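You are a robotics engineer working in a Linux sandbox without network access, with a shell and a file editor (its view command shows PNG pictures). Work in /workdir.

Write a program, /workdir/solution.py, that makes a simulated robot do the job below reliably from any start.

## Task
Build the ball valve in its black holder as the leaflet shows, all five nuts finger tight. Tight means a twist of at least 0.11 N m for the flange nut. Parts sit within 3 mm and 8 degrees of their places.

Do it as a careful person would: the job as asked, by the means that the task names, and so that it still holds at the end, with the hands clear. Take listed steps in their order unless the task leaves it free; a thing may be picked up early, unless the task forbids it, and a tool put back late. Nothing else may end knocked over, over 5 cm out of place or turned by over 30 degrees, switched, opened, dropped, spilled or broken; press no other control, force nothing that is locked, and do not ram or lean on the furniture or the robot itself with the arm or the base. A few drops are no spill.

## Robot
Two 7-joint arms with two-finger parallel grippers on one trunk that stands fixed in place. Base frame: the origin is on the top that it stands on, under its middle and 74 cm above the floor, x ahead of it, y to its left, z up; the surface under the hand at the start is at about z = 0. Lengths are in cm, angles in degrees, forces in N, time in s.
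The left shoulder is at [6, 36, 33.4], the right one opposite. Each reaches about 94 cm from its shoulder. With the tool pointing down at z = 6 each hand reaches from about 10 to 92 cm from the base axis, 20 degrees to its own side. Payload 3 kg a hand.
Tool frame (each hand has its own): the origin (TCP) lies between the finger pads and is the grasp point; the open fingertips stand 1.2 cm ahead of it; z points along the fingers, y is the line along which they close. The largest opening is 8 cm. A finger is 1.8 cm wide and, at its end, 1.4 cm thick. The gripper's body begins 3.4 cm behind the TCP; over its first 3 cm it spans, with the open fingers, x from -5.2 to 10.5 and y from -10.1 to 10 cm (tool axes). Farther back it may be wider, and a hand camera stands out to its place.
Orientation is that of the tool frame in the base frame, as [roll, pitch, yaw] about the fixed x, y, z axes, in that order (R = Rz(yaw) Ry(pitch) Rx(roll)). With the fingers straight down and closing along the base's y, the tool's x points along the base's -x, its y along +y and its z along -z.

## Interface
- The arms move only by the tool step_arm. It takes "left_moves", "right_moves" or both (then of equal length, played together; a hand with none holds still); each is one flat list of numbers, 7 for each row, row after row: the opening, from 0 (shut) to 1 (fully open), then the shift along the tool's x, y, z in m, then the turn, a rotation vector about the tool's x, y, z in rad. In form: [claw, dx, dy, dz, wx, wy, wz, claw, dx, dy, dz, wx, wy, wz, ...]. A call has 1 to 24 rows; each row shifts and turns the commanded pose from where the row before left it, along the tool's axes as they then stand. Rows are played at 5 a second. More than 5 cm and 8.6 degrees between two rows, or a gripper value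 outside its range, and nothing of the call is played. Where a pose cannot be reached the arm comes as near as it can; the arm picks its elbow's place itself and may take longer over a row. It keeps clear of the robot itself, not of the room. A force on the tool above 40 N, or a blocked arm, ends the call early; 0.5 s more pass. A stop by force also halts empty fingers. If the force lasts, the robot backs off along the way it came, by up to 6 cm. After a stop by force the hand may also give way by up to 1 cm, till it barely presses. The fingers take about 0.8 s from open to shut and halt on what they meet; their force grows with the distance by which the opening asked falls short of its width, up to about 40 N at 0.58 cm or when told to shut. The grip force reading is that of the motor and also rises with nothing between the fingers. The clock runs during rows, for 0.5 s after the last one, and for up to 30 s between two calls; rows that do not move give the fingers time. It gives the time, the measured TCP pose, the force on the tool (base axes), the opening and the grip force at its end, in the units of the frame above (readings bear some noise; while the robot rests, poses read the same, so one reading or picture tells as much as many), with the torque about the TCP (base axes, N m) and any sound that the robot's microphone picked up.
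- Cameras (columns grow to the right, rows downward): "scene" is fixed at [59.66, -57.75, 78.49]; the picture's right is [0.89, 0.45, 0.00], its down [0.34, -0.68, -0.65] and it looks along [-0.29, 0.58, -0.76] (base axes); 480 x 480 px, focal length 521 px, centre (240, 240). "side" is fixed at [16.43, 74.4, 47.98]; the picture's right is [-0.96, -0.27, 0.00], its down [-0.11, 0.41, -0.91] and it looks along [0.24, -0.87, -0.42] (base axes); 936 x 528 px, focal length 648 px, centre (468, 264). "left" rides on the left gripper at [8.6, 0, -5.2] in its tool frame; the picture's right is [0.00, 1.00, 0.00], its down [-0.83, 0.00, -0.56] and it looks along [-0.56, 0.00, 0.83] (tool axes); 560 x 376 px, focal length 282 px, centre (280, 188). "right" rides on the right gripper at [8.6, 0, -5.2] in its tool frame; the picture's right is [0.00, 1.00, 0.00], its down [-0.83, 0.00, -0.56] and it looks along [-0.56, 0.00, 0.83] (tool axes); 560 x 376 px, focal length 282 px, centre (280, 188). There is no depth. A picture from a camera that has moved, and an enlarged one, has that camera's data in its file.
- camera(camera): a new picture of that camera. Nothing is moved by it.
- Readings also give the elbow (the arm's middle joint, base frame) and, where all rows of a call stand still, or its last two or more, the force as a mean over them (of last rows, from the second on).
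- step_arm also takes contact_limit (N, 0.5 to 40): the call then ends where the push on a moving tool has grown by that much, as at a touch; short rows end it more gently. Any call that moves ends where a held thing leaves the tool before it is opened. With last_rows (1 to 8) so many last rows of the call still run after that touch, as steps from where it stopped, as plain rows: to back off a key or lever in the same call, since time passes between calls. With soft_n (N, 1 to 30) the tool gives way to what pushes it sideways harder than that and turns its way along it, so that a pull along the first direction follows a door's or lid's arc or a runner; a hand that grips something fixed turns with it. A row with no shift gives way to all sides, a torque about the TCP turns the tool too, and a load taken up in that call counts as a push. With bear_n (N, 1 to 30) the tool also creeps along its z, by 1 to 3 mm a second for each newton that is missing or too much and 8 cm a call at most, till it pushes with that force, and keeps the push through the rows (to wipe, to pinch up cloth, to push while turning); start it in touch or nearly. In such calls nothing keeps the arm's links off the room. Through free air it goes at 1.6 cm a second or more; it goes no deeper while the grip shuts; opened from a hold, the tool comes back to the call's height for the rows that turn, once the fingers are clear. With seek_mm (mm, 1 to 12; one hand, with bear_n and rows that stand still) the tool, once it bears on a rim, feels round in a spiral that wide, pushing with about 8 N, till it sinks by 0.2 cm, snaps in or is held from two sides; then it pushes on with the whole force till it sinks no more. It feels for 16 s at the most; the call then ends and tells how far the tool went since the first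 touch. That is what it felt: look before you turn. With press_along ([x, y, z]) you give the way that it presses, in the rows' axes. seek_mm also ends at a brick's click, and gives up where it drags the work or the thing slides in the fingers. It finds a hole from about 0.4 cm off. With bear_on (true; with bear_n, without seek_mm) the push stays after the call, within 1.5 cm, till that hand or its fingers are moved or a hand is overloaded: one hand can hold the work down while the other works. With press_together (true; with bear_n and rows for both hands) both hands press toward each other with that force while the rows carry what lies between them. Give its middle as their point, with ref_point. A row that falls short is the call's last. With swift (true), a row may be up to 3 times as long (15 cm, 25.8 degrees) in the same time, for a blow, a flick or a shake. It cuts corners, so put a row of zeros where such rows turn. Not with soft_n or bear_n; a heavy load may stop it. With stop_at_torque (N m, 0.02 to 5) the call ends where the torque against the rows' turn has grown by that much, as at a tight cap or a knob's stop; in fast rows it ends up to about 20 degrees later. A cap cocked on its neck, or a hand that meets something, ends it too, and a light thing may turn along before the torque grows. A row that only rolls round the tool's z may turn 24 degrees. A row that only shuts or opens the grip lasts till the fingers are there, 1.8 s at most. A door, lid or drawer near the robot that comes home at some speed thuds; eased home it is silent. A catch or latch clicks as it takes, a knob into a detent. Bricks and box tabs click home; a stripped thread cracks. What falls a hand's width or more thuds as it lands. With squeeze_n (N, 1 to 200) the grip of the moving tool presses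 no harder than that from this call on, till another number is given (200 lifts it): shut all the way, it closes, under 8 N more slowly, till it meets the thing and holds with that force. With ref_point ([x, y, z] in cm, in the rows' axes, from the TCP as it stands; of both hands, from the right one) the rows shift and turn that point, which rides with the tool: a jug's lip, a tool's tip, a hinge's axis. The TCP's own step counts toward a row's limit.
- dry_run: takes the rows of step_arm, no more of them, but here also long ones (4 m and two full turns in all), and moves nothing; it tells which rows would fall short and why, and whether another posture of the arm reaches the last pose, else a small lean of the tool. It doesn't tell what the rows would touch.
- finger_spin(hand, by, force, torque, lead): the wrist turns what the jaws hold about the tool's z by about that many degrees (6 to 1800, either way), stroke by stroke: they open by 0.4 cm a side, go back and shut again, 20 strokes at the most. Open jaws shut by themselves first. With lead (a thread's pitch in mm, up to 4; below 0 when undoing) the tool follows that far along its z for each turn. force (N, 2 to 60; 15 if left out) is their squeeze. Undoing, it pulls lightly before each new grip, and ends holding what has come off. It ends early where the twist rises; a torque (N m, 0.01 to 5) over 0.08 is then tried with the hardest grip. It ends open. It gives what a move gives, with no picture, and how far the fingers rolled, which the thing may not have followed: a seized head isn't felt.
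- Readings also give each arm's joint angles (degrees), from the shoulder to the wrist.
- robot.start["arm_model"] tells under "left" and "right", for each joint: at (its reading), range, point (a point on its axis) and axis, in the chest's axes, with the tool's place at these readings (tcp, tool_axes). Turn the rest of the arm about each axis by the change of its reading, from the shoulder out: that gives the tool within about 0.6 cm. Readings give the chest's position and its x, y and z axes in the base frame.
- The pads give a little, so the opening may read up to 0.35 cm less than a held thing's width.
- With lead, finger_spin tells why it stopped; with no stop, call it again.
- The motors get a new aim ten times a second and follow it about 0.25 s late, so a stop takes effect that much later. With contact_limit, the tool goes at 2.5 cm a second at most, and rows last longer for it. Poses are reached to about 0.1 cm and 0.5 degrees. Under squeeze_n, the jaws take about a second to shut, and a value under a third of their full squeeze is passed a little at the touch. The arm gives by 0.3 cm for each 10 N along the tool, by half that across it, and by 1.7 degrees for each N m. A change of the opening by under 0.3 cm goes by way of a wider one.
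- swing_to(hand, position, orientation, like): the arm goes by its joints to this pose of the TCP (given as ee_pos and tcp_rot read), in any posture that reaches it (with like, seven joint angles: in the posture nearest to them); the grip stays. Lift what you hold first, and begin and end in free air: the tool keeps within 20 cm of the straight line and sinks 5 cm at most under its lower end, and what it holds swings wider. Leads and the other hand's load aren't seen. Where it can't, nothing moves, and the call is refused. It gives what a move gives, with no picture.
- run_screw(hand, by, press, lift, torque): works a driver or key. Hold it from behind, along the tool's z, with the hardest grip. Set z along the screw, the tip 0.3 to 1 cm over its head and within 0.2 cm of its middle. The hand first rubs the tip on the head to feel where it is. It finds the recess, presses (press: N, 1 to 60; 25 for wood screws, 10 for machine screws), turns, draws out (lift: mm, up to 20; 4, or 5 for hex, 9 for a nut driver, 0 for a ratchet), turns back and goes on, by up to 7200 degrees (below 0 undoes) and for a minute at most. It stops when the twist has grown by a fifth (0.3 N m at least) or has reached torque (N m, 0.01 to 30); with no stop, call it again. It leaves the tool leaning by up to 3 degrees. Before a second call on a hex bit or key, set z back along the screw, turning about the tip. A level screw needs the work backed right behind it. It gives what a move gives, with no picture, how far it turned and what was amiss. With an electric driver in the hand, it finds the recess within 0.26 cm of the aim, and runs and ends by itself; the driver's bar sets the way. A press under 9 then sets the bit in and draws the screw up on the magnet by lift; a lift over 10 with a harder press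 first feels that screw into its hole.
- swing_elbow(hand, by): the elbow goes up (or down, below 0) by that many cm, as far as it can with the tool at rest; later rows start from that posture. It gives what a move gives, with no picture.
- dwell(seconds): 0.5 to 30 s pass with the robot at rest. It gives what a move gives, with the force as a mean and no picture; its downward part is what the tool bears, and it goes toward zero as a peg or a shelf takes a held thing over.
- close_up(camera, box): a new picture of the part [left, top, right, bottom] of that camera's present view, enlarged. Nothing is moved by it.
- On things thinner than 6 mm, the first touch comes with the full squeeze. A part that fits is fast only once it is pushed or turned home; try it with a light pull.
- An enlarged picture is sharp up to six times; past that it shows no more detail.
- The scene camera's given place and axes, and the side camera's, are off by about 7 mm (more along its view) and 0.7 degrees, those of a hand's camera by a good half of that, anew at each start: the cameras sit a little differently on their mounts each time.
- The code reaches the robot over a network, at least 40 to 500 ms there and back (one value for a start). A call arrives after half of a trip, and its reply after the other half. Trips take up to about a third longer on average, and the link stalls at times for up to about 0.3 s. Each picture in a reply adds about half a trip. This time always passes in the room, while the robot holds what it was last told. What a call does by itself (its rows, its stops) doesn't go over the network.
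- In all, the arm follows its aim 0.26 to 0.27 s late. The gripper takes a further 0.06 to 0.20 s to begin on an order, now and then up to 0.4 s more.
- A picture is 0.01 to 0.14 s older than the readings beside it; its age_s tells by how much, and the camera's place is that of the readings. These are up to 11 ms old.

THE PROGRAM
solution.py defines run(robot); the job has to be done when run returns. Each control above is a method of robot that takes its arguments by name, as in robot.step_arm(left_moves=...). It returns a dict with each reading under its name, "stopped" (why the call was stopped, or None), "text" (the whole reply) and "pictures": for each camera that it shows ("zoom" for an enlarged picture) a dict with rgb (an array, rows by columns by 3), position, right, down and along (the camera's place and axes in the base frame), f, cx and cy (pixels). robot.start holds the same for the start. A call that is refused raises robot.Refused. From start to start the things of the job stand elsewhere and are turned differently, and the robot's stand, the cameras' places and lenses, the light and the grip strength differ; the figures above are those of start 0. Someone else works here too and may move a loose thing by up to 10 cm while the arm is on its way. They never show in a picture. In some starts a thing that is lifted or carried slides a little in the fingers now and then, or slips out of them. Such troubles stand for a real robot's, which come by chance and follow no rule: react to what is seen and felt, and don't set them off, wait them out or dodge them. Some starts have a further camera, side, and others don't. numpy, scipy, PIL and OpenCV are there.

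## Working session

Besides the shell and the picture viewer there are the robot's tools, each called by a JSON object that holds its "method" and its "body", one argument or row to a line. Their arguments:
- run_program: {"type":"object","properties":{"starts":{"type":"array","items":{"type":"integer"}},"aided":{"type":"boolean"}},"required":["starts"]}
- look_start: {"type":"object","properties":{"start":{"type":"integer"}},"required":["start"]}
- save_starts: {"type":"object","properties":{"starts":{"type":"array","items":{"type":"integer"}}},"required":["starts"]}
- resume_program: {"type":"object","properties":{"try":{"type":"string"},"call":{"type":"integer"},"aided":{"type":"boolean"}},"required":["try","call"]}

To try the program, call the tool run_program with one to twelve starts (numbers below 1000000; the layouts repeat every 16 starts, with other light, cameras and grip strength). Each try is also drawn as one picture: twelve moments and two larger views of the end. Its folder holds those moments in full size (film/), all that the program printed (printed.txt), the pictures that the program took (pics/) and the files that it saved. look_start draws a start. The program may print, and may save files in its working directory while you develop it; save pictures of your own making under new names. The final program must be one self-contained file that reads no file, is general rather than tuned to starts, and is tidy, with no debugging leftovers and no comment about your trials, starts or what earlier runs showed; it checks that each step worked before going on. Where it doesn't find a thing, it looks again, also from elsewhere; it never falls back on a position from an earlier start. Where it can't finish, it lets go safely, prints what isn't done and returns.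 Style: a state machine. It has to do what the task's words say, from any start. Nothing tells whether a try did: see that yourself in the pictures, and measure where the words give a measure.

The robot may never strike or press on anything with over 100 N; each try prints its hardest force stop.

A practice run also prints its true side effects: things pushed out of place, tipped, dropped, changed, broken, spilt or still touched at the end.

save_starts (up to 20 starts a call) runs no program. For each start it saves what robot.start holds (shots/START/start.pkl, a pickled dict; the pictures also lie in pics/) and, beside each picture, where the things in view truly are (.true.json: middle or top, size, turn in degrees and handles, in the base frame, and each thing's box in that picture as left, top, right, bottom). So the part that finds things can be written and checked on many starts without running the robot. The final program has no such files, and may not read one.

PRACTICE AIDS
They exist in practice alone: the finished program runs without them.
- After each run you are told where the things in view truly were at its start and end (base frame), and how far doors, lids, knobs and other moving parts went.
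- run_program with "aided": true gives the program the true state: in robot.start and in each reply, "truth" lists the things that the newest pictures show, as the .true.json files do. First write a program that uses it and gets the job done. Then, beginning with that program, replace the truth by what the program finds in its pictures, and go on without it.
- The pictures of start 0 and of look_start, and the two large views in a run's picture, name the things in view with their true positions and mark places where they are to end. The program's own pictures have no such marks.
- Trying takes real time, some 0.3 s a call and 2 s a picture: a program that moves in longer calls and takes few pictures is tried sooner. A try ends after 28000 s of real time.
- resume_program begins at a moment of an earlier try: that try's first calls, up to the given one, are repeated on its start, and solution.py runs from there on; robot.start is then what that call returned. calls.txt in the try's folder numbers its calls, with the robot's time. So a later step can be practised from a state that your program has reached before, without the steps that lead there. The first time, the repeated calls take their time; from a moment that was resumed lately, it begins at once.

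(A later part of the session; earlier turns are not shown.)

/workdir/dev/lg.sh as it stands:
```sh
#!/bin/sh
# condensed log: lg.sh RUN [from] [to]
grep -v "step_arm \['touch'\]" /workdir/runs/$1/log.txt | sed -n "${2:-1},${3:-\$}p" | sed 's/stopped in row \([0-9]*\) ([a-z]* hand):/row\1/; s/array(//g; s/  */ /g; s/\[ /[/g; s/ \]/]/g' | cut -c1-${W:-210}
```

{"method": "run_program", "body": {
  "starts": [1,2,3,5,6,7,8,10,11,12,13,14],
  "aided": true
}}

```text
start 1: the program ran to its end; ended at 3336 s after 2360 calls; force stops 0; side effects: none; picture: runs/019_start1/film.png
truly, at the start (base frame, cm): valve seat middle [29.5, 27.5, 2.7], turned -90.0 degrees; valve seat middle [29.5, 34.0, 2.7], turned -90.0 degrees; valve ball middle [31.7, 46.7, 6.6], turned -8.0 degrees; thrust washer middle [37.0, 27.5, 1.8], turned -90.0 degrees; bonnet gasket middle [40.5, 37.6, 1.8], turned -92.0 degrees; valve bonnet middle [24.0, -24.9, 2.3], turned -178.0 degrees; packing ring middle [39.9, -1.1, 1.0], turned -6.0 degrees; gland bush middle [42.7, -5.4, 1.4], turned -178.0 degrees; valve lever middle [43.7, -17.3, 2.1], turned -96.0 degrees; steel washer middle [44.8, 29.4, 0.9], turned -88.0 degrees; flange nut middle [20.7, 17.2, 0.6], turned -172.0 degrees; flange nut middle [50.4, -25.4, 0.6], turned 171.0 degrees; flange nut middle [34.5, -15.8, 1.4], turned 73.0 degrees; flange nut middle [17.0, -29.0, 0.6], turned -19.0 degrees; flange nut middle [49.0, -3.1, 0.8], turned 176.0 degrees; leaflet middle [59.6, 20.9, 13.3], turned -89.0 degrees
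truly, at the end (base frame, cm): valve seat middle [36.1, 12.9, 4.0], turned -90.0 degrees; valve seat middle [36.0, 9.1, 4.0], turned -90.0 degrees; valve ball middle [36.0, 11.0, 7.4], turned -88.0 degrees; thrust washer middle [36.0, 11.0, 6.0], turned -55.0 degrees; bonnet gasket middle [36.0, 11.0, 6.4], turned -90.0 degrees; valve bonnet middle [36.1, 11.0, 8.1], turned -90.0 degrees; packing ring middle [39.9, -1.1, 1.0], turned -6.0 degrees; gland bush middle [42.7, -5.4, 1.4], turned -178.0 degrees; valve lever middle [43.7, -17.3, 2.1], turned -96.0 degrees; steel washer middle [44.8, 29.4, 0.9], turned -88.0 degrees; flange nut middle [37.9, 7.5, 8.0], turned 146.0 degrees; flange nut middle [50.4, -25.4, 0.6], turned 171.0 degrees; flange nut middle [34.5, -15.8, 1.4], turned 73.0 degrees; flange nut middle [17.0, -29.0, 0.6], turned -19.0 degrees; flange nut middle [49.0, -3.1, 0.8], turned 176.0 degrees; ball valve housing middle [36.0, 11.0, 5.0], turned -90.0 degrees
bonnet: its place cannot be reached
nut: it cannot be reached
nut: it does not get tight
nut: it does not get tight
left: 9 sim 3336 cpu 294

start 2: the simulator could not run this start; take another

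start 3: the simulator could not run this start; take another

start 5: the simulator could not run this start; take another

start 6: the simulator could not run this start; take another

start 7: the simulator could not run this start; take another

start 8: the program ran to its end; ended at 1047 s after 474 calls; force stops 0; side effects: none; picture: runs/019_start8/film.png
truly, at the start (base frame, cm): valve seat middle [29.5, 17.5, 2.7], turned -90.0 degrees; valve seat middle [29.5, 24.0, 2.7], turned -90.0 degrees; valve ball middle [15.3, 13.8, 5.8], turned -77.0 degrees; thrust washer middle [37.0, 17.5, 1.8], turned -90.0 degrees; bonnet gasket middle [40.1, 27.4, 1.8], turned -53.0 degrees; valve bonnet middle [7.6, -17.6, 1.6], turned -115.0 degrees; packing ring middle [53.7, -15.7, 0.4], turned -102.0 degrees; gland bush middle [40.5, -21.6, 1.4], turned 151.0 degrees; valve lever middle [34.3, -26.0, 1.3], turned -103.0 degrees; steel washer middle [42.0, 18.6, 0.9], turned -117.0 degrees; flange nut middle [44.3, 11.4, 0.6], turned 142.0 degrees; flange nut middle [32.7, -37.4, 1.4], turned -126.0 degrees; flange nut middle [16.6, -1.5, 0.6], turned -107.0 degrees; flange nut middle [28.7, -25.4, 1.4], turned -132.0 degrees; flange nut middle [34.3, -15.9, 1.4], turned 102.0 degrees; leaflet middle [60.2, 12.3, 13.3], turned -96.0 degrees
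truly, at the end (base frame, cm): valve seat middle [36.0, 2.9, 4.0], turned -90.0 degrees; valve seat middle [36.0, -1.0, 4.0], turned -90.0 degrees; valve ball middle [36.0, 1.0, 7.4], turned -89.0 degrees; thrust washer middle [36.0, 1.0, 6.0], turned -75.0 degrees; bonnet gasket middle [36.0, 1.1, 7.7], turned 90.0 degrees; valve bonnet middle [7.6, -17.6, 1.6], turned -115.0 degrees; packing ring middle [53.7, -15.7, 0.4], turned -102.0 degrees; gland bush middle [40.5, -21.6, 1.4], turned 151.0 degrees; valve lever middle [34.3, -26.0, 1.3], turned -103.0 degrees; steel washer middle [42.0, 18.6, 0.9], turned -117.0 degrees; flange nut middle [44.3, 11.4, 0.6], turned 142.0 degrees; flange nut middle [32.7, -37.4, 1.4], turned -126.0 degrees; flange nut middle [16.6, -1.5, 0.6], turned -107.0 degrees; flange nut middle [28.7, -25.4, 1.4], turned -132.0 degrees; flange nut middle [34.3, -15.9, 1.4], turned 102.0 degrees; leaflet middle [60.2, 12.3, 13.3], turned -96.0 degrees
gasket: it is not in its place
gasket: no gasket is to be seen
gasket: no gasket is to be seen
gasket: no gasket is to be seen
left: 11 sim 1046 cpu 615

start 10: the simulator could not run this start; take another

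start 11: the program ran to its end; ended at 1566 s after 553 calls; force stops 0; side effects: none; picture: runs/019_start11/film.png
truly, at the start (base frame, cm): valve seat middle [29.5, 22.5, 2.7], turned -90.0 degrees; valve seat middle [29.5, 29.0, 2.7], turned -90.0 degrees; valve ball middle [56.6, 31.8, 1.2], turned 83.0 degrees; thrust washer middle [37.0, 22.5, 1.8], turned -90.0 degrees; bonnet gasket middle [37.8, 35.7, 1.5], turned -94.0 degrees; valve bonnet middle [25.4, -11.7, 2.4], turned -35.0 degrees; packing ring middle [24.4, -3.1, 0.4], turned -80.0 degrees; gland bush middle [41.8, -8.3, 1.4], turned 149.0 degrees; valve lever middle [43.4, -23.0, 2.1], turned -94.0 degrees; steel washer middle [41.7, 26.7, 0.9], turned -95.0 degrees; flange nut middle [51.2, -28.5, 0.6], turned 58.0 degrees; flange nut middle [34.7, -19.5, 1.4], turned -98.0 degrees; flange nut middle [24.7, 12.0, 0.6], turned 175.0 degrees; flange nut middle [35.8, -28.2, 1.4], turned -22.0 degrees; flange nut middle [19.4, -26.6, 0.6], turned 115.0 degrees; leaflet middle [60.6, -3.2, 13.3], turned -93.0 degrees
truly, at the end (base frame, cm): valve seat middle [36.0, 7.9, 4.0], turned -90.0 degrees; valve seat middle [36.0, 4.1, 4.0], turned -89.0 degrees; valve ball middle [56.6, 31.8, 1.2], turned 83.0 degrees; thrust washer middle [37.0, 22.5, 1.8], turned -90.0 degrees; bonnet gasket middle [37.8, 35.7, 1.5], turned -94.0 degrees; valve bonnet middle [25.4, -11.7, 2.4], turned -35.0 degrees; packing ring middle [24.4, -3.1, 0.4], turned -80.0 degrees; gland bush middle [41.8, -8.3, 1.4], turned 149.0 degrees; valve lever middle [43.4, -23.0, 2.1], turned -94.0 degrees; steel washer middle [41.7, 26.7, 0.9], turned -95.0 degrees; flange nut middle [51.2, -28.5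, 0.6], turned 58.0 degrees; flange nut middle [34.7, -19.5, 1.4], turned -98.0 degrees; flange nut middle [24.7, 12.0, 0.6], turned 175.0 degrees; flange nut middle [35.8, -28.2, 1.4], turned -22.0 degrees; flange nut middle [19.4, -26.6, 0.6], turned 115.0 degrees; leaflet middle [60.6, -3.2, 13.3], turned -93.0 degrees
seat: no ball is to be seen
ball: no ball is to be seen
ball: no ball is to be seen
ball: no ball is to be seen
ball: no ball is to be seen
left: 13 sim 1566 cpu 1303

start 12: the program ran to its end; ended at 624 s after 288 calls; force stops 0; side effects: none; picture: runs/019_start12/film.png
truly, at the start (base frame, cm): valve seat middle [29.5, 22.5, 2.7], turned -90.0 degrees; valve seat middle [29.5, 29.0, 2.7], turned -90.0 degrees; valve ball middle [39.7, 40.9, 6.6], turned -100.0 degrees; thrust washer middle [37.0, 22.5, 1.8], turned -90.0 degrees; bonnet gasket middle [40.6, 32.7, 1.8], turned -86.0 degrees; valve bonnet middle [23.5, -1.6, 1.6], turned 105.0 degrees; packing ring middle [46.5, -7.8, 1.2], turned 119.0 degrees; gland bush middle [30.2, -33.1, 1.1], turned -90.0 degrees; valve lever middle [37.3, -17.5, 1.7], turned -92.0 degrees; steel washer middle [41.2, 24.7, 0.9], turned -80.0 degrees; flange nut middle [26.1, 13.7, 0.6], turned 40.0 degrees; flange nut middle [47.8, 6.0, 0.6], turned -74.0 degrees; flange nut middle [33.7, -26.3, 1.4], turned -83.0 degrees; flange nut middle [24.8, -25.3, 1.4], turned -47.0 degrees; flange nut middle [52.2, -19.9, 0.6], turned -175.0 degrees; leaflet middle [63.9, 4.2, 13.3], turned -91.0 degrees
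truly, at the end (base frame, cm): valve seat middle [36.0, 8.0, 4.0], turned -90.0 degrees; valve seat middle [53.6, -39.1, 1.9], turned 170.0 degrees; valve ball middle [39.7, 40.9, 6.6], turned -100.0 degrees; thrust washer middle [37.0, 22.5, 1.8], turned -90.0 degrees; bonnet gasket middle [40.6, 32.7, 1.8], turned -86.0 degrees; valve bonnet middle [23.5, -1.6, 1.6], turned 105.0 degrees; packing ring middle [46.5, -7.8, 1.2], turned 119.0 degrees; gland bush middle [30.2, -33.1, 1.1], turned -90.0 degrees; valve lever middle [37.3, -17.5, 1.7], turned -92.0 degrees; steel washer middle [41.2, 24.7, 0.9], turned -80.0 degrees; flange nut middle [26.1, 13.7, 0.6], turned 40.0 degrees; flange nut middle [47.8, 6.0, 0.6], turned -74.0 degrees; flange nut middle [33.7, -26.3, 1.4], turned -83.0 degrees; flange nut middle [24.8, -25.3, 1.4], turned -47.0 degrees; flange nut middle [52.2, -19.9, 0.6], turned -175.0 degrees; leaflet middle [63.9, 4.2, 13.3], turned -91.0 degrees
seat: it is not in its place
seat: it does not go in
left: 15 sim 624 cpu 222

start 13: the simulator could not run this start; take another

start 14: the simulator could not run this start; take another
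```

```bash
cd /workdir; ls runs | grep 019; for d in runs/019*; do echo $d $(ls $d | wc -l) $(grep cpu $d/log.txt 2>/dev/null | tail -2 | head -1); done; free -m; dmesg 2>/dev/null | tail -3
```

```text
019_start1
019_start10
019_start11
019_start12
019_start13
019_start14
019_start2
019_start3
019_start5
019_start6
019_start7
019_start8
runs/019_start1 240 [2360 3336s] TICK_OFF nut cpu 294 real 5806 rss 360
runs/019_start10 38 [0 0s] ORIENT seat cpu 0 real 0 rss 102
runs/019_start11 255 [551 1566s] RECOVER ball cpu 1303 real 3362 rss 445
runs/019_start12 101 [288 624s] FIND seat cpu 222 real 1860 rss 371
runs/019_start13 36 [0 0s] ORIENT seat cpu 1 real 0 rss 103
runs/019_start14 32 [0 0s] ORIENT seat cpu 1 real 0 rss 102
runs/019_start2 35 [0 0s] ORIENT seat cpu 1 real 0 rss 103
runs/019_start3 38 [0 0s] ORIENT seat cpu 0 real 0 rss 102
runs/019_start5 36 [0 0s] ORIENT seat cpu 0 real 0 rss 103
runs/019_start6 36 [0 0s] ORIENT seat cpu 1 real 0 rss 103
runs/019_start7 36 [0 0s] ORIENT seat cpu 0 real 0 rss 103
runs/019_start8 200 [472 1046s] RECOVER gasket cpu 615 real 2514 rss 379
               total        used        free      shared  buff/cache   available
Mem:            3984         357        2983          13         872        3627
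Swap:              0           0           0
```

```bash
cd /workdir; for s in 2 10 14; do ls runs/019_start$s | tr '\n' ' '; echo; cat runs/019_start$s/printed.txt | tail -5| cut -c1-300; tail -4 runs/019_start$s/log.txt | cut -c1-250; tail -2 runs/019_start$s/calls.txt | cut -c1-200; done; for s in 1 8 11 12; do grep -m3 -E "cpu" runs/019_start$s/log.txt; done
```

```text
ck0000_orient.pkl ck0058_survey.pkl log.txt pics printed.txt solution.py v001.pkl v002.pkl v003.pkl v004.pkl v005.pkl v006.pkl v007.pkl v008.pkl v009.pkl v010.pkl v011.pkl v012.pkl v013.pkl v014.pkl v015.pkl v016.pkl v017.pkl v018.pkl v019.pkl v020.pkl v021.pkl v022.pkl v023.pkl v024.pkl v025.pkl v026.pkl v027.pkl v028.pkl v029.pkl 
[0 0s] ORIENT seat cpu 1 real 0 rss 103
[58 93s] SURVEY seat cpu 4 real 88 rss 327
[63 103s] REFUSED swing_to left [-12.1   6.   37. ] it found no way there; nothing moved
ck0000_orient.pkl ck0058_survey.pkl log.txt pics printed.txt solution.py v001.pkl v002.pkl v003.pkl v004.pkl v005.pkl v006.pkl v007.pkl v008.pkl v009.pkl v010.pkl v011.pkl v012.pkl v013.pkl v014.pkl v015.pkl v016.pkl v017.pkl v018.pkl v019.pkl v020.pkl v021.pkl v022.pkl v023.pkl v024.pkl v025.pkl v026.pkl v027.pkl v028.pkl v029.pkl v030.pkl v031.pkl v032.pkl 
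[0 0s] ORIENT seat cpu 0 real 0 rss 102
[9 15s] REFUSED swing_to left [ 17.4 -14.8  33. ] it found no way there; nothing moved
[11 21s] REFUSED swing_to left [ 17.4 -14.8  33. ] it found no way there; nothing moved
[58 106s] SURVEY seat cpu 4 real 93 rss 298
ck0000_orient.pkl ck0062_survey.pkl log.txt pics printed.txt solution.py v001.pkl v002.pkl v003.pkl v004.pkl v005.pkl v006.pkl v007.pkl v008.pkl v009.pkl v010.pkl v011.pkl v012.pkl v013.pkl v014.pkl v015.pkl v016.pkl v017.pkl v018.pkl v019.pkl v020.pkl v021.pkl v022.pkl v023.pkl v024.pkl v025.pkl v026.pkl 
[0 0s] ORIENT seat cpu 1 real 0 rss 102
[62 91s] SURVEY seat cpu 4 real 86 rss 303
[0 0s] ORIENT seat cpu 0 real 0 rss 103
[59 96s] SURVEY seat cpu 3 real 83 rss 288
[94 178s] FIND seat cpu 164 real 1336 rss 360
[0 0s] ORIENT seat cpu 1 real 0 rss 103
[51 79s] SURVEY seat cpu 4 real 77 rss 311
[94 149s] FIND seat cpu 151 real 1286 rss 365
[0 0s] ORIENT seat cpu 1 real 0 rss 103
[49 72s] SURVEY seat cpu 4 real 71 rss 313
[160 344s] RECOVER seat cpu 374 real 1632 rss 413
[0 0s] ORIENT seat cpu 0 real 0 rss 103
[48 75s] SURVEY seat cpu 4 real 71 rss 311
[85 159s] FIND seat cpu 170 real 1328 rss 371tail: cannot open 'runs/019_start2/calls.txt' for reading: No such file or directory
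tail: cannot open 'runs/019_start10/calls.txt' for reading: No such file or directory
tail: cannot open 'runs/019_start14/calls.txt' for reading: No such file or directory
```

```bash
cd /workdir; W=170 sh dev/lg.sh 019_start1 | grep -v "  stem\|  held v.* same" | sed -n 1,135p
```

```text
[0 0s] ORIENT seat cpu 0 real 0 rss 103
[59 96s] SURVEY seat cpu 3 real 83 rss 288
[88 137s] survey () seat0.80(-16,-6) seat0.80(-23,-7) gask1.16(-27,4) leve1.14(30,7) bonn0.93(36,-13) pack0.89(12,4) nut1.08(36,14) nut1.16(40,-19) glan1.02(17,6) nut1.12
[94 178s] examine ball True [28, 29, 30] [-35.68 -4.36 3.2] yaw -97.7 tilt 0.0 {'ball': 1.03} | ball [-35.7 -4.4 6.6] y82 t0
[94 178s] FIND seat cpu 164 real 1336 rss 360
[98 213s] examine seat True [31, 32] [-16.51 -6.55 2.67] yaw 179.9 tilt 0.0 {'seat': 1.07} | seat [-16.5 -6.5 2.7] y0 t0
[98 213s] PICK seat cpu 167 real 1353 rss 360
[104 239s] approach 6 #0 right cost 1.5 lean 0 yaw -0 lift 0.00 w 0.62
[109 246s] gripped 0.63 refit [-0.02 0.02 -0.01] err [0.02 -0.02 -0.06] F [-0.4, -0.8, 0.8]
[112 249s] held v34 same [-0.03 0. 2.16] open 0.63 | [-0. 0. 2.]
[112 249s] CARRY seat cpu 168 real 1379 rss 360
[115 255s] held v35 same [-0.03 0. 2.16] open 0.63 | [0. -0. 2.1]
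[115 255s] INSERT seat cpu 169 real 1389 rss 360
[118 262s] NOT IN h 3.34 off [-0.03 0.09] F [0.0, 0.1, -0.3] T [-0.05, -0.01, 0.02]
[120 264s] held v36 same [-0.03 0. 2.16] open 0.63 | [-0.1 0. 2.1]
[123 269s] NOT IN h 4.03 off [-0.08 0.08] F [-0.8, 0.0, -0.7] T [-0.03, -0.02, 0.01]
[124 274s] ! step_arm ['the right tool went since the first touch: [-0.03, -0.1, -2.65]', 'row2 it sank and bears again, or is held from two sides; the commanded pose is 
[124 274s] in h 1.37 off [-0.09 0.03] F [0.4, -1.0, 0.5] T [0.02, 0.04, 0.01]
[125 275s] CHECK seat cpu 169 real 1411 rss 360
[129 279s] placed [37, 38] [-1.9 0.1 4.59] yaw -0.0 tilt 1.7 h 0.59 merit 0.68 | seat [-1.9 -0. 4.] y0 t0
[132 284s] placed [37, 38, 39] [-1.9 -0. 4.05] yaw -0.7 tilt 1.0 h 0.05 merit 0.86 | seat [-1.9 -0. 4.] y0 t0
[132 284s] TICK_OFF seat cpu 170 real 1419 rss 360
[132 284s] FIND seat cpu 170 real 1419 rss 360
[136 291s] examine seat True [40, 41] [-23.02 -6.51 2.66] yaw -179.5 tilt 0.0 {'seat': 1.04} | seat [-23. -6.6 2.7] y0 t0
[136 291s] PICK seat cpu 172 real 1426 rss 360
[144 309s] approach 6 #1 right cost 1.6 lean 0 yaw 0 lift 0.00 w 0.62
[149 316s] gripped 0.64 refit [0. 0. -0.03] err [0.04 -0.05 -0.03] F [0.4, 0.3, 0.3]
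[152 319s] held v43 same [-0.03 -0. 2.13] open 0.64 | [0. 0. 2.]
[152 319s] CARRY seat cpu 173 real 1447 rss 360
[155 326s] held v44 same [-0.03 -0. 2.13] open 0.64 | [-0. 0.1 2.]
[155 326s] INSERT seat cpu 174 real 1455 rss 360
[158 335s] NOT IN h 2.36 off [0.05 -0.1] F [0.1, 1.0, -1.3] T [0.02, 0.02, 0.01]
[160 337s] held v45 same [-0.03 -0. 2.13] open 0.64 | [0. -0.1 2.]
[163 347s] in h 1.52 off [0.04 -0.01] F [-3.3, -0.9, 0.8] T [-0.06, 0.09, 0.03]
[163 347s] in h 1.52 off [0.04 -0.01] F [-3.3, -0.9, 0.8] T [-0.06, 0.09, 0.03]
[164 349s] CHECK seat cpu 175 real 1476 rss 360
[168 352s] placed [46, 47] [1.86 0.04 4.03] yaw -0.2 tilt 0.4 h 0.03 merit 0.75 | seat [1.9 -0. 4.] y0 t0
[171 358s] placed [46, 47, 48] [1.86 -0.02 3.93] yaw -0.3 tilt 0.6 h -0.07 merit 0.76 | seat [1.9 -0. 4.] y0 t0
[171 358s] TICK_OFF seat cpu 175 real 1483 rss 360
[171 358s] FIND ball cpu 176 real 1483 rss 360
[177 372s] examine ball True [49, 50] [-35.7 -4.34 3.19] yaw -99.4 tilt 0.0 {'ball': 1.02} | ball [-35.7 -4.4 6.6] y82 t0
[177 372s] PICK ball cpu 185 real 1502 rss 360
[192 418s] approach 6 #2 right cost 2.1 lean 20 yaw 81 lift 0.00 w 0.81
[197 426s] gripped 0.81 refit [0.02 0.03 0.09] err [-0.11 -0. 0.08] F [-0.1, 0.9, 0.3]
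[200 429s] held v52 same [2.85 -0. 7.48] open 0.81 | [1.7 0.1 4.5]
[200 429s] CARRY ball cpu 187 real 1532 rss 360
[203 435s] held v53 same [2.85 -0. 7.48] open 0.81 | [1.7 0.1 4.4]
[203 435s] INSERT ball cpu 188 real 1538 rss 360
[207 449s] in h 0.09 off [-0.02 -0.13] F [0.1, -0.2, -0.4] T [0.0, -0.02, 0.02]
[208 450s] CHECK ball cpu 188 real 1548 rss 360
[212 454s] placed [54, 55] [0.05 -0.04 4.02] yaw 0.3 tilt 0.1 h 0.02 merit 1.31 | ball [0. -0. 7.4] y0 t0
[212 454s] TICK_OFF ball cpu 188 real 1553 rss 360
[212 454s] FIND thrust washer cpu 188 real 1553 rss 360
[218 463s] examine thrust washer True [56, 57] [-16.53 0.96 1.72] yaw 90.0 tilt 0.0 {'thrust': 1.04} | thrust [-16.5 1. 1.8] y0 t0
[218 463s] PICK thrust washer cpu 193 real 1563 rss 360
[221 474s] approach 6 #0 right cost 1.5 lean 4 yaw -30 lift 0.00 w 2.20
[226 482s] gripped 2.14 refit [0. -0.01 0.04] err [0.02 -0.03 0.04] F [1.1, 1.0, 0.2]
[229 485s] held v59 same [-0.07 0. 0.71] open 2.14 | [-0.1 0. 0.7]
[229 485s] CARRY thrust washer cpu 195 real 1578 rss 360
[232 491s] held v60 same [-0.07 0. 0.71] open 2.14 | [-0.1 0. 0.8]
[232 491s] INSERT thrust washer cpu 196 real 1585 rss 360
[233 491s] stem [61] top [0.05 0.02 13.16] yaw 1.4 | ball [0. -0. 7.4] y0 t0
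[237 505s] in h 3.36 off [-0.09 0.06] F [-0.2, -1.0, 1.0] T [-0.03, -0.03, 0.03]
[238 507s] CHECK thrust washer cpu 196 real 1598 rss 360
[242 510s] stem [62, 63] top [0.03 -0.04 13.17] yaw 0.5 | ball [0. -0. 7.4] y0 t0
[242 510s] placed [62, 63] [0.05 0.05 5.99] yaw -0.0 tilt 0.3 h -0.01 merit 0.95 | thrust [0.1 -0. 6.] y36 t0
[242 510s] TICK_OFF thrust washer cpu 197 real 1602 rss 360
[242 510s] FIND gasket cpu 197 real 1602 rss 360
[249 527s] examine gasket True [64, 65] [-26.62 4.48 1.84] yaw 178.3 tilt 0.3 {'gasket': 1.15} | gasket [-26.6 4.4 1.8] y-1 t0
[249 527s] PICK gasket cpu 203 real 1620 rss 360
[257 552s] approach 6 #1 left cost 2.2 lean 20 yaw -92 lift 0.00 w 5.60
[262 559s] gripped 5.55 refit [-0.01 -0. -0.01] err [0.1 0. 0.05] F [0.0, -0.1, -0.5]
[265 562s] held v67 same [2.46 0. 1.67] open 5.55 | [2.5 -0. 1.7]
[265 562s] CARRY gasket cpu 206 real 1643 rss 360
[268 569s] held v68 same [2.46 0. 1.67] open 5.55 | [2.4 0.1 1.7]
[268 569s] INSERT gasket cpu 207 real 1651 rss 360
[271 579s] in h 0.64 off [-0.07 -0.09] F [-0.2, -0.3, 0.7] T [-0.02, 0.0, -0.02]
[272 580s] CHECK gasket cpu 207 real 1661 rss 360
[276 584s] stem [69, 70] top [0.02 -0.02 13.15] yaw 0.5 | ball [0. -0. 7.4] y0 t0
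[276 584s] placed [69, 70] [0.06 -0.03 6.41] yaw -0.2 tilt 0.9 h 0.01 merit 1.10 | gasket [0. -0. 6.4] y0 t0
[276 584s] TICK_OFF gasket cpu 207 real 1665 rss 360
[276 584s] FIND bonnet cpu 207 real 1665 rss 360
[285 611s] examine bonnet True [71, 72, 73] [35.84 -11.91 1.57] yaw 92.3 tilt 9.8 {'bonnet': 1.09} | bonnet [35.9 -12. 2.3] y-87 t9
[285 611s] PICK bonnet cpu 218 real 1695 rss 360
[287 624s] ! dry_run ["left hand would fall short: row 1 (row 1: the arm would meet the robot's body; short by 8.2 cm and 0.0 degrees; no clear posture reaches the last p
[295 641s] approach 6 #2 left cost 1.2 lean 3 yaw 168 lift 0.00 w 2.80
[300 648s] gripped 2.80 refit [-0. -0.01 0.01] err [-0.11 -0.06 -0.08] F [-0.2, 0.8, 1.1]
[303 651s] held v75 same [0.53 0. 2.65] open 2.80 | [0.4 0.1 2.]
[303 651s] CARRY bonnet cpu 222 real 1734 rss 360
[305 658s] PRINT bonnet: its place cannot be reached
[305 658s] RECOVER bonnet cpu 222 real 1743 rss 360
[305 658s] PUT_DOWN bonnet cpu 222 real 1743 rss 360
[313 679s] FIND bonnet cpu 222 real 1771 rss 360
[314 681s] ! step_arm ['left hand out of reach, approached as far as the arm can: row 7 (row 7: the arm is stretched; short by 2.7 cm and 0.0 degrees)']
[315 682s] ! step_arm ['left hand out of reach, approached as far as the arm can: row 1 (row 1: the arm is stretched; short by 1.1 cm and 0.0 degrees)']
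[321 697s] examine bonnet True [76, 77] [47.49 -0.04 0.74] yaw 112.4 tilt 0.0 {'bonnet': 1.16} | bonnet [47.5 -0. 1.6] y-67 t0
[321 697s] PICK bonnet cpu 227 real 1795 rss 360
[327 733s] approach 6 #0 left cost 1.5 lean 0 yaw -8 lift 0.00 w 2.80
[332 742s] gripped 2.76 refit [0. -0. 0.02] err [-0.08 0.16 0.02] F [-0.7, 0.4, 0.5]
[335 744s] held v79 same [0.1 0. 2.58] open 2.76 | [0.1 0. 1.8]
[335 744s] CARRY bonnet cpu 234 real 1842 rss 360
[338 753s] held v80 same [0.1 0. 2.58] open 2.76 | [0.1 -0. 1.8]
[338 753s] INSERT bonnet cpu 235 real 1852 rss 360
[339 753s] stem [81] top [0.05 0.07 13.15] yaw 0.5 | ball [0. -0. 7.4] y0 t0
[343 768s] NOT IN h 1.98 off [0.12 0.] F [-0.4, 0.2, -3.0] T [0.01, 0.03, -0.03]
[345 772s] held v82 same [0.1 0. 2.58] open 2.76 | [0.1 -0. 1.8]
[346 772s] stem [83] top [0.01 0.02 13.15] yaw 0.5 | ball [0. -0. 7.4] y0 t0
[351 790s] in h 0.05 off [0.02 -0.05] F [0.5, 0.7, -3.3] T [-0.01, -0.06, 0.0]
[351 790s] in h 0.05 off [0.02 -0.05] F [0.5, 0.7, -3.3] T [-0.01, -0.06, 0.0]
[352 792s] CHECK bonnet cpu 237 real 1915 rss 360
[356 795s] stem [84, 85] top [0.1 0.02 13.15] yaw 1.2 | ball [0.1 -0. 7.4] y0 t0
[356 795s] placed [84, 85] [0.03 0.07 7.31] yaw 0.0 tilt 0.7 h 0.01 merit 1.16 | bonnet [0.1 0.1 8.1] y0 t0
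[356 795s] TICK_OFF bonnet cpu 237 real 1921 rss 360
[356 795s] FIND nut cpu 238 real 1922 rss 360
[366 814s] examine nut True [86, 87] [39.99 -18.94 0.61] yaw 102.4 tilt 0.0 {'nut': 1.24} | nut [40. -19. 0.6] y71 t0
[366 814s] PICK nut cpu 250 real 1966 rss 360
[368 846s] ! dry_run ["left hand would fall short: row 1 (row 1: the arm would meet the robot's body; short by 8.8 cm and 0.0 degrees; no clear posture reaches the last p
[370 849s] ! dry_run ["left hand would fall short: row 1 (row 1: the arm would meet the robot's body; short by 14.2 cm and 0.0 degrees; another posture of the arm reaches
[374 857s] ! dry_run ["left hand would fall short: row 1 (row 1: the arm would meet the robot's body; short by 3.9 cm and 0.0 degrees; no clear posture reaches the last p
[380 868s] ! dry_run ["left hand would fall short: row 1 (row 1: the arm would meet the robot's body; short by 4.0 cm and 0.0 degrees; no clear posture reaches the last p
[380 868s] approach 6 None
[384 879s] ! dry_run ["left hand would fall short: row 1 (row 1: the arm would meet the robot's body; short by 8.8 cm and 0.0 degrees; no clear posture reaches the last p
[386 881s] ! dry_run ["left hand would fall short: row 1 (row 1: the arm would meet the robot's body; short by 14.2 cm and 0.0 degrees; another posture of the arm reaches
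[390 889s] ! dry_run ["left hand would fall short: row 1 (row 1: the arm would meet the robot's body; short by 3.9 cm and 0.0 degrees; no clear posture reaches the last p
[394 897s] ! dry_run ["left hand would fall short: row 1 (row 1: the arm would meet the robot's body; short by 4.0 cm and 0.0 degrees; no clear posture reaches the last p
[398 904s] approach 6 None
[400 908s] ! dry_run ["left hand would fall short: row 1 (row 1: the arm would meet the robot's body; short by 8.8 cm and 0.0 degrees; no clear posture reaches the last p
[402 910s] ! dry_run ["left hand would fall short: row 1 (row 1: the arm would meet the robot's body; short by 14.2 cm and 0.0 degrees; another posture of the arm reaches
[406 918s] ! dry_run ["left hand would fall short: row 1 (row 1: the arm would meet the robot's body; short by 3.9 cm and 0.0 degrees; no clear posture reaches the last p
[412 928s] ! dry_run ["left hand would fall short: row 1 (row 1: the arm would meet the robot's body; short by 4.0 cm and 0.0 degrees; no clear posture reaches the last p
[412 928s] approach 6 None
[416 938s] ! dry_run ["left hand would fall short: row 1 (row 1: the arm would meet the robot's body; short by 8.8 cm and 0.0 degrees; no clear posture reaches the last p
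[418 941s] ! dry_run ["left hand would fall short: row 1 (row 1: the arm would meet the robot's body; short by 14.2 cm and 0.0 degrees; another posture of the arm reaches
[422 949s] ! dry_run ["left hand would fall short: row 1 (row 1: the arm would meet the robot's body; short by 3.9 cm and 0.0 degrees; no clear posture reaches the last p
[426 957s] ! dry_run ["left hand would fall short: row 1 (row 1: the arm would meet the robot's body; short by 4.0 cm and 0.0 degrees; no clear posture reaches the last p
```

```bash
cd /workdir; W=200 sh dev/lg.sh 019_start1 | grep -v "  stem\|  held v.* same\|dry_run" | awk -F'[][ ]' '$2>426' | head -62 | cut -c1-175; W=200 sh dev/lg.sh 019_start1 | grep -n "tighten" | tail -4;  W=200 sh dev/lg.sh 019_start1 | grep -c "tighten"; grep -c REFUSED runs/019_start1/log.txt
```

```text
[430 964s] approach 6 None
[430 964s] PRINT nut: it cannot be reached
[430 964s] RECOVER nut cpu 256 real 2088 rss 360
[430 964s] FIND nut cpu 256 real 2088 rss 360
[437 986s] examine nut True [88, 89] [-6.23 -15.35 0.59] yaw 130.7 tilt 0.0 {'nut': 1.22} | nut [-6.2 -15.3 0.6] y-81 t0
[437 986s] PICK nut cpu 265 real 2116 rss 360
[440 1004s] approach 6 #0 right cost 0.9 lean 0 yaw 161 lift 0.00 w 1.30
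[445 1011s] gripped 1.26 refit [-0.02 -0.02 -0.01] err [0.06 0.11 -0.02] F [-0.1, -0.2, 0.0]
[448 1014s] held v91 same [-0.06 0. 1.02] open 1.26 | [0. 0. 1.]
[448 1014s] CARRY nut cpu 266 real 2139 rss 360
[451 1022s] held v92 same [-0.06 0. 1.02] open 1.26 | [-0. -0. 1.1]
[451 1022s] INSERT nut cpu 267 real 2151 rss 360
[454 1029s] in h 0.80 off [-0.03 -0.03] F [-1.4, 0.5, -0.5] T [-0.07, -0.01, 0.04]
[454 1029s] in h 0.80 off [-0.03 -0.03] F [-1.4, 0.5, -0.5] T [-0.07, -0.01, 0.04]
[455 1031s] CHECK nut cpu 267 real 2162 rss 360
[459 1034s] stem [93, 94] top [0.04 -0.01 13.15] yaw 0.3 | ball [0.1 -0. 7.4] y0 t0
[459 1034s] placed [93, 94] [3.52 1.93 8.88] yaw 0.3 tilt 2.1 h 0.90 merit 1.12 | nut [3.5 1.9 8.8] y-90 t0
[459 1034s] SCREW nut cpu 268 real 2167 rss 360
[463 1041s] approach 2 #0 right cost 1.5 lean 0 yaw 130 lift 0.90 w 1.30
[467 1046s] nut v95 [3.56 1.91 8.9] yaw 58.0 tilt 1.9 h 0.92 | nut [3.5 1.9 8.8] y-90 t0 
[470 1064s] spin (60.0, 1.1) False
[471 1064s] nut v96 [3.54 1.92 8.78] yaw 81.6 tilt 1.8 h 0.80 | nut [3.5 1.9 8.7] y-69 t0 
[474 1081s] spin (60.0, 1.1) False
[475 1081s] nut v97 [3.59 1.9 8.62] yaw 78.9 tilt 1.9 h 0.64 | nut [3.5 1.9 8.6] y-70 t0 
[478 1099s] spin (60.0, 1.1) False
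[479 1099s] nut v98 [3.57 1.91 8.53] yaw 71.5 tilt 2.0 h 0.55 | nut [3.5 1.9 8.4] y-79 t0 
[482 1118s] spin (60.0, 1.1) False
[483 1118s] nut v99 [3.55 1.92 8.39] yaw 71.0 tilt 2.1 h 0.41 | nut [3.5 1.9 8.3] y-79 t0 
[486 1135s] spin (60.0, 1.1) False
[487 1135s] nut v100 [3.55 1.92 8.3] yaw 71.6 tilt 2.1 h 0.32 | nut [3.5 1.9 8.2] y-79 t0 
[491 1154s] spin (60.0, 1.1) True
[492 1154s] nut v101 [3.55 1.92 8.15] yaw 132.0 tilt 2.1 h 0.17 | nut [3.5 1.9 8.] y-77 t0 
[513 1181s] tighten 0.107 need 0.170 turned 48 210/10 128/40 128/60 128/30 128/130 129/190 124/130 132/60 135/80
[514 1181s] nut v102 [3.57 1.86 8.15] yaw 165.5 tilt 2.2 h 0.17 | nut [3.5 1.9 8.] y-103 t0 
[537 1208s] tighten 0.086 need 0.170 turned 73 207/10 128/180 132/170 136/130 136/80 138/70
[538 1208s] nut v103 [3.56 1.88 8.16] yaw 165.5 tilt 2.3 h 0.18 | nut [3.5 1.9 8.] y-104 t0 
[551 1226s] tighten 0.114 need 0.170 turned 96 210/-10 127/110 126/120 132/130 135/70 139/90
[552 1226s] nut v104 [3.56 1.89 8.21] yaw 164.2 tilt 2.3 h 0.23 | nut [3.5 1.9 8.] y-105 t0 
[564 1242s] tighten 0.110 need 0.170 turned 114 208/20 123/140 127/110 131/110 134/110
[565 1242s] nut v105 [3.56 1.89 8.16] yaw -136.6 tilt 2.4 h 0.18 | nut [3.5 1.9 8.] y-105 t0 
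[586 1267s] tighten 0.098 need 0.170 turned 127 215/10 124/180 124/190 134/180
[587 1267s] nut v106 [3.55 1.91 8.15] yaw -77.7 tilt 2.5 h 0.17 | nut [3.5 1.9 8.] y-107 t0 
[604 1289s] tighten 0.105 need 0.170 turned 148 210/-10 127/170 126/130 135/100 139/110
[605 1289s] nut v107 [3.57 1.86 8.15] yaw -79.7 tilt 2.6 h 0.17 | nut [3.5 1.9 8.] y-108 t0 
[634 1323s] tighten 0.107 need 0.170 turned 172 207/30 129/150 129/190 135/170 137/110 136/120 141/90
[635 1323s] nut v108 [3.58 1.85 8.16] yaw -80.3 tilt 2.5 h 0.18 | nut [3.5 1.9 8.] y-109 t0 
[647 1338s] tighten 0.088 need 0.170 turned 192 208/0 124/80 126/140 132/80 137/90
[648 1338s] nut v109 [3.57 1.89 8.16] yaw -79.9 tilt 2.4 h 0.18 | nut [3.5 1.9 8.] y-109 t0 
[659 1352s] tighten 0.095 need 0.170 turned 209 213/30 128/130 129/40 137/110
[660 1352s] nut v110 [3.59 1.83 8.16] yaw -81.8 tilt 2.6 h 0.18 | nut [3.5 1.9 8.] y-110 t0 
[671 1366s] tighten 0.115 need 0.170 turned 221 217/10 123/120 123/170 132/100
[672 1366s] nut v111 [3.57 1.87 8.19] yaw -81.3 tilt 2.6 h 0.21 | nut [3.5 1.9 8.] y-110 t0 
[695 1394s] tighten 0.112 need 0.170 turned 243 212/20 127/170 127/140 135/120 135/130 140/100
[696 1394s] nut v112 [3.56 1.9 8.2] yaw -81.1 tilt 2.6 h 0.22 | nut [3.5 1.9 8.] y-111 t0 
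[713 1415s] tighten 0.107 need 0.170 turned 261 208/-10 126/90 127/160 133/150 135/110
[714 1415s] nut v113 [3.56 1.9 8.16] yaw -82.0 tilt 2.7 h 0.18 | nut [3.5 1.9 8.] y-111 t0 
[733 1440s] tighten 0.114 need 0.170 turned 288 206/20 129/90 128/150 132/120 136/150 138/90 139/60
[734 1440s] nut v114 [3.56 1.9 8.19] yaw -23.3 tilt 2.7 h 0.21 | nut [3.5 1.9 8.] y-112 t0 
[761 1471s] tighten 0.122 need 0.170 turned 301 211/30 125/130 124/130 130/140 135/170
[762 1471s] nut v115 [3.59 1.85 8.17] yaw -24.6 tilt 2.8 h 0.19 | nut [3.5 1.9 8.] y-113 t0 
[789 1505s] tighten 0.104 need 0.170 turned 318 212/-20 126/130 128/150 133/130 135/140
[790 1505s] nut v116 [3.6 1.81 8.16] yaw -25.4 tilt 2.8 h 0.18 | nut [3.5 1.9 8.] y-114 t0 
334:[2297 3261s] tighten 0.116 need 0.135 turned 420 215/-30 126/110 126/210 130/110 132/120 137/130
336:[2319 3286s] tighten 0.110 need 0.135 turned 434 207/10 125/140 130/140 134/140
338:[2342 3314s] tighten 0.132 need 0.135 turned 452 214/-20 125/30 126/120 133/210 135/90
340:[2358 3334s] tighten 0.144 need 0.135 turned 459 216/10 127/130 127/170
80
0
```

```bash
cd /workdir; W=165 sh dev/lg.sh 019_start12 | grep -v "  stem\|  held v.* same\|survey ()\|^.* CARRY\|RECOVER" | sed 's/ cpu.*//; s/ T \[.*//' | sed -n 4,80p; echo; W=165 sh dev/lg.sh 019_start8 | grep -v "  stem\|  held v.* same\|survey ()\|^.* CARRY\|RECOVER" | sed 's/ cpu.*//; s/ T \[.*//' | grep -i "IN h\|MOVED\|gasket\|PRINT\|slip" | head -36
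```

```text
[85 159s] FIND seat
[89 194s] examine seat True [34, 35] [-16.45 -6.48 2.48] yaw -179.9 tilt 0.5 {'seat': 1.23} | seat [-16.5 -6.5 2.7] y0 t0
[89 194s] PICK seat
[95 216s] approach 6 #0 right cost 1.4 lean 0 yaw 0 lift 0.00 w 0.62
[100 223s] gripped 0.63 refit [-0. 0.02 0.01] err [-0.01 -0.05 0.04] F [-1.7, 0.3, -0.8]
[103 225s] held v37 same [0.01 -0. 2.06] open 0.63 | [0. 0.1 1.8]
[106 231s] held v38 same [0.01 -0. 2.06] open 0.63 | [0.1 0. 1.9]
[106 231s] INSERT seat
[109 236s] NOT IN h 3.84 off [0.08 0.04] F [0.6, -0.6, 0.1]
[111 238s] held v39 same [0.01 -0. 2.06] open 0.63 | [0. -0. 1.8]
[114 247s] in h 1.50 off [-0. -0.03] F [-0.3, 0.5, -0.4]
[114 247s] in h 1.50 off [-0. -0.03] F [-0.3, 0.5, -0.4]
[115 249s] CHECK seat
[119 252s] placed [40, 41] [-1.92 0.05 4.02] yaw -0.1 tilt 0.4 h 0.02 merit 0.63 | seat [-1.9 -0. 4.] y0 t0
[122 257s] placed [40, 41, 42] [-1.9 -0.08 3.94] yaw 0.3 tilt 1.0 h -0.06 merit 0.59 | seat [-1.9 -0. 4.] y0 t0
[124 261s] placed [40, 41, 42, 43] [-1.89 -0.07 3.96] yaw -0.3 tilt 1.5 h -0.04 merit 0.56 | seat [-1.9 -0. 4.] y0 t0
[126 264s] placed [40, 41, 42, 43, 44] [-1.89 -0.07 3.96] yaw -0.2 tilt 1.5 h -0.04 merit 0.58 | seat [-1.9 -0. 4.] y0 t0
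[132 282s] survey ([36.02, 7.89, 4.]),) seat0.80(-23,-6) gask1.18(-27,4) leve1.21(27,1) nut1.05(32,-2) nut0.83(26,16) nut1.08(31,-11) ball0.93(-35,4) glan1.00(39,-7)
[132 282s] PRINT seat: it is not in its place
[132 282s] FIND seat
[138 308s] examine seat False [47, 48, 49] [-12.15 7.74 2.5] yaw 180.0 tilt 1.9 {'seat': 0.75, 'nut': 0.42, 'packin': 0.37} | 
[142 329s] examine seat True [50, 51] [-22.98 -6.53 2.53] yaw 179.8 tilt 0.4 {'seat': 1.2} | seat [-23. -6.5 2.7] y0 t0
[142 329s] PICK seat
[148 352s] approach 6 #0 right cost 1.6 lean 0 yaw -0 lift 0.00 w 0.62
[153 358s] gripped 0.62 refit [-0.01 0.03 0.] err [0.07 0.09 0.02] F [0.1, -0.2, -0.6]
[156 361s] held v53 same [-0.07 -0. 2.08] open 0.62 | [-0.1 0. 1.9]
[159 367s] held v54 same [-0.07 -0. 2.08] open 0.62 | [-0.1 0. 1.9]
[159 367s] INSERT seat
[162 373s] NOT IN h 3.67 off [0.04 -0.03] F [-0.6, 0.4, 0.1]
[164 375s] held v55 same [-0.07 -0. 2.08] open 0.62 | [-0.1 -0. 1.8]
[167 381s] NOT IN h 3.68 off [-0.02 0.05] F [-0.5, 0.4, 1.1]
[168 398s] ! step_arm ['the right tool went since the first touch: [0.11, -0.12, -0.04]']
[168 398s] NOT IN h 3.62 off [0.12 -0.06] F [-0.5, 0.9, 5.1]
[170 400s] held v56 same [-0.07 -0. 2.08] open 0.62 | [-0.1 0. 1.8]
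[173 405s] NOT IN h 3.84 off [0.03 0.07] F [0.2, 0.2, -0.6]
[175 407s] held v57 same [-0.07 -0. 2.08] open 0.62 | [-0.1 0. 1.9]
[178 412s] NOT IN h 3.89 off [-0.05 0.12] F [1.5, -0.5, 0.4]
[180 414s] held v58 same [-0.07 -0. 2.08] open 0.62 | [-0.1 0. 1.9]
[183 421s] NOT IN h 3.63 off [-0.06 0.06] F [-0.3, 0.1, -0.4]
[185 422s] held v59 same [-0.07 -0. 2.08] open 0.62 | [-0. -0. 1.9]
[188 428s] NOT IN h 3.62 off [0.04 -0.03] F [0.2, -0.5, 0.4]
[190 430s] held v60 same [-0.07 -0. 2.08] open 0.62 | [-0.1 -0. 1.9]
[193 437s] NOT IN h 3.62 off [0.06 0.02] F [-1.0, -0.1, 0.3]
[195 438s] held v61 same [-0.07 -0. 2.08] open 0.62 | [-0.1 0. 1.9]
[198 445s] NOT IN h 3.63 off [0.15 -0.03] F [0.4, -0.7, 1.4]
[200 447s] held v62 same [-0.07 -0. 2.08] open 0.62 | [-0.1 -0. 1.8]
[203 453s] NOT IN h 3.63 off [0.14 0.08] F [-0.5, -0.6, 1.4]
[205 455s] held v63 same [-0.07 -0. 2.08] open 0.63 | [-0.1 0.1 2.3]
[208 462s] NOT IN h 4.38 off [0.02 0.11] F [0.5, -0.2, 0.1]
[210 463s] held v64 MOVED [-0. -0. 0.78] rot [-0. -0. -0.] [-0.07 -0. 2.86] open 0.63 | [-0.1 -0. 2.3]
[213 471s] held v65 same [-0.07 -0. 2.86] open 0.63 | [-0.1 -0. 2.4]
[213 471s] INSERT seat
[216 478s] NOT IN h 3.32 off [-0.05 0.02] F [-0.3, 0.1, 0.9]
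[218 480s] held v66 same [-0.07 -0. 2.86] open 0.63 | [-0.1 -0. 2.3]
[221 488s] NOT IN h 3.31 off [-0.03 0.06] F [-0.7, -0.3, 0.8]
[222 505s] ! step_arm ['the right tool went since the first touch: [0.18, 0.15, -0.08]']
[222 505s] NOT IN h 3.24 off [0.12 0.15] F [-4.4, -2.4, 6.5]
[224 507s] held v67 same [-0.07 -0. 2.86] open 0.63 | [-0.1 -0. 2.2]
[227 514s] NOT IN h 3.23 off [0.11 0.12] F [0.3, 0.1, 0.7]
[229 516s] held v68 same [-0.07 -0. 2.86] open 0.63 | [-0. -0. 2.3]
[232 523s] NOT IN h 3.23 off [0.07 0.09] F [0.1, -0.3, 1.0]
[234 525s] held v69 same [-0.07 -0. 2.86] open 0.63 | [-0.1 0. 2.2]
[237 532s] NOT IN h 3.23 off [-0.09 0.06] F [0.2, 0.1, 0.2]
[239 534s] held v70 same [-0.07 -0. 2.86] open 0.63 | [-0.1 -0. 2.2]
[242 540s] NOT IN h 3.23 off [0. -0.06] F [-0.3, 0.6, 0.8]
[244 542s] held v71 same [-0.07 -0. 2.86] open 0.63 | [-0.1 0. 2.2]
[247 550s] NOT IN h 3.23 off [0.01 -0.07] F [0.5, 0.1, 0.2]
[249 551s] held v72 same [-0.07 -0. 2.86] open 0.63 | [-0.1 -0.1 2.2]
[252 558s] NOT IN h 3.22 off [0.09 -0.06] F [-0.3, 0.1, 0.3]
[254 560s] held v73 same [-0.07 -0. 2.86] open 0.63 | [-0.1 0. 2.2]
[257 567s] NOT IN h 3.22 off [0.09 0.08] F [-0.3, -0.8, 0.2]
[259 569s] held v74 same [-0.07 -0. 2.86] open 0.63 | [-0.1 -0. 2.3]
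[262 576s] NOT IN h 3.25 off [-0.03 0.11] F [0.1, -1.1, 0.9]
[264 578s] held v75 same [-0.07 -0. 2.86] open 0.63 | [-0.1 -0. 2.2]
[267 584s] NOT IN h 3.45 off [-0.17 0.1] F [-0.2, -1.1, 0.2]
[269 586s] held v76 same [-0.07 -0. 2.86] open 0.63 | [-0.1 -0. 2.2]
[272 595s] NOT IN h 3.23 off [-0.17 -0.05] F [-0.4, 0.2, 0.2]

[88 136s] REFUSED swing_to right [-0. 16.6 33.] it found no way there; nothing moved
[117 232s] in h 1.50 off [-0.02 -0.01] F [0.6, 0.0, 0.5]
[146 278s] NOT IN h 3.53 off [0.01 0.04] F [0.7, -0.5, 0.1]
[151 289s] in h 1.44 off [-0.01 -0.] F [0.7, 0.7, -1.0]
[151 289s] in h 1.44 off [-0.01 -0.] F [0.7, 0.7, -1.0]
[165 312s] REFUSED swing_to right [-0.2 16.6 33.] it found no way there; nothing moved
[189 374s] in h 0.12 off [-0.01 -0.09] F [0.2, 0.0, -2.0]
[220 432s] in h 3.27 off [-0.05 0.01] F [0.5, -0.5, -0.2]
[225 437s] FIND gasket
[231 446s] examine gasket True [66, 67] [-26.41 4.06 1.85] yaw -143.1 tilt 0.4 {'gasket': 1.13} | gasket [-26.4 4.1 1.8] y36 t0
[231 446s] PICK gasket
[255 512s] INSERT gasket
[258 519s] NOT IN h 2.93 off [0.1 0.07] F [-0.2, 0.9, 0.3]
[262 526s] NOT IN h 2.95 off [-0.01 0.03] F [0.8, -0.2, 1.1]
[267 534s] NOT IN h 2.90 off [0.02 0.1] F [1.7, 2.7, 0.9]
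[272 541s] NOT IN h 2.82 off [-0.02 0.15] F [-0.2, 0.4, -0.4]
[277 550s] in h 1.63 off [-0.09 0.1] F [1.8, 4.1, -0.2]
[278 553s] CHECK gasket
[282 556s] placed [75, 76] [-0. 0.04 6.38] yaw 0.2 tilt 0.9 h -0.02 merit 0.49 | gasket [-0.1 -0. 7.7] y179 t16
[286 563s] placed [75, 76, 77] [-0. 0.03 6.34] yaw -0.1 tilt 0.9 h -0.06 merit 0.52 | gasket [-0.1 -0. 7.7] y179 t16
[288 566s] placed [75, 76, 77, 78] [0.01 0.04 6.34] yaw 0.2 tilt 0.7 h -0.06 merit 0.53 | gasket [-0.1 -0. 7.7] y179 t16
[290 575s] placed [75, 76, 77, 78, 79] [0.02 0.05 6.33] yaw 0.7 tilt 1.3 h -0.07 merit 0.53 | gasket [-0.1 -0. 7.7] y179 t16
[298 597s] PRINT gasket: it is not in its place
[298 597s] FIND gasket
[356 741s] PRINT gasket: no gasket is to be seen
[356 741s] FIND gasket
[415 891s] PRINT gasket: no gasket is to be seen
[415 891s] FIND gasket
[472 1046s] PRINT gasket: no gasket is to be seen
[472 1046s] PRINT left: 11 sim 1046
```

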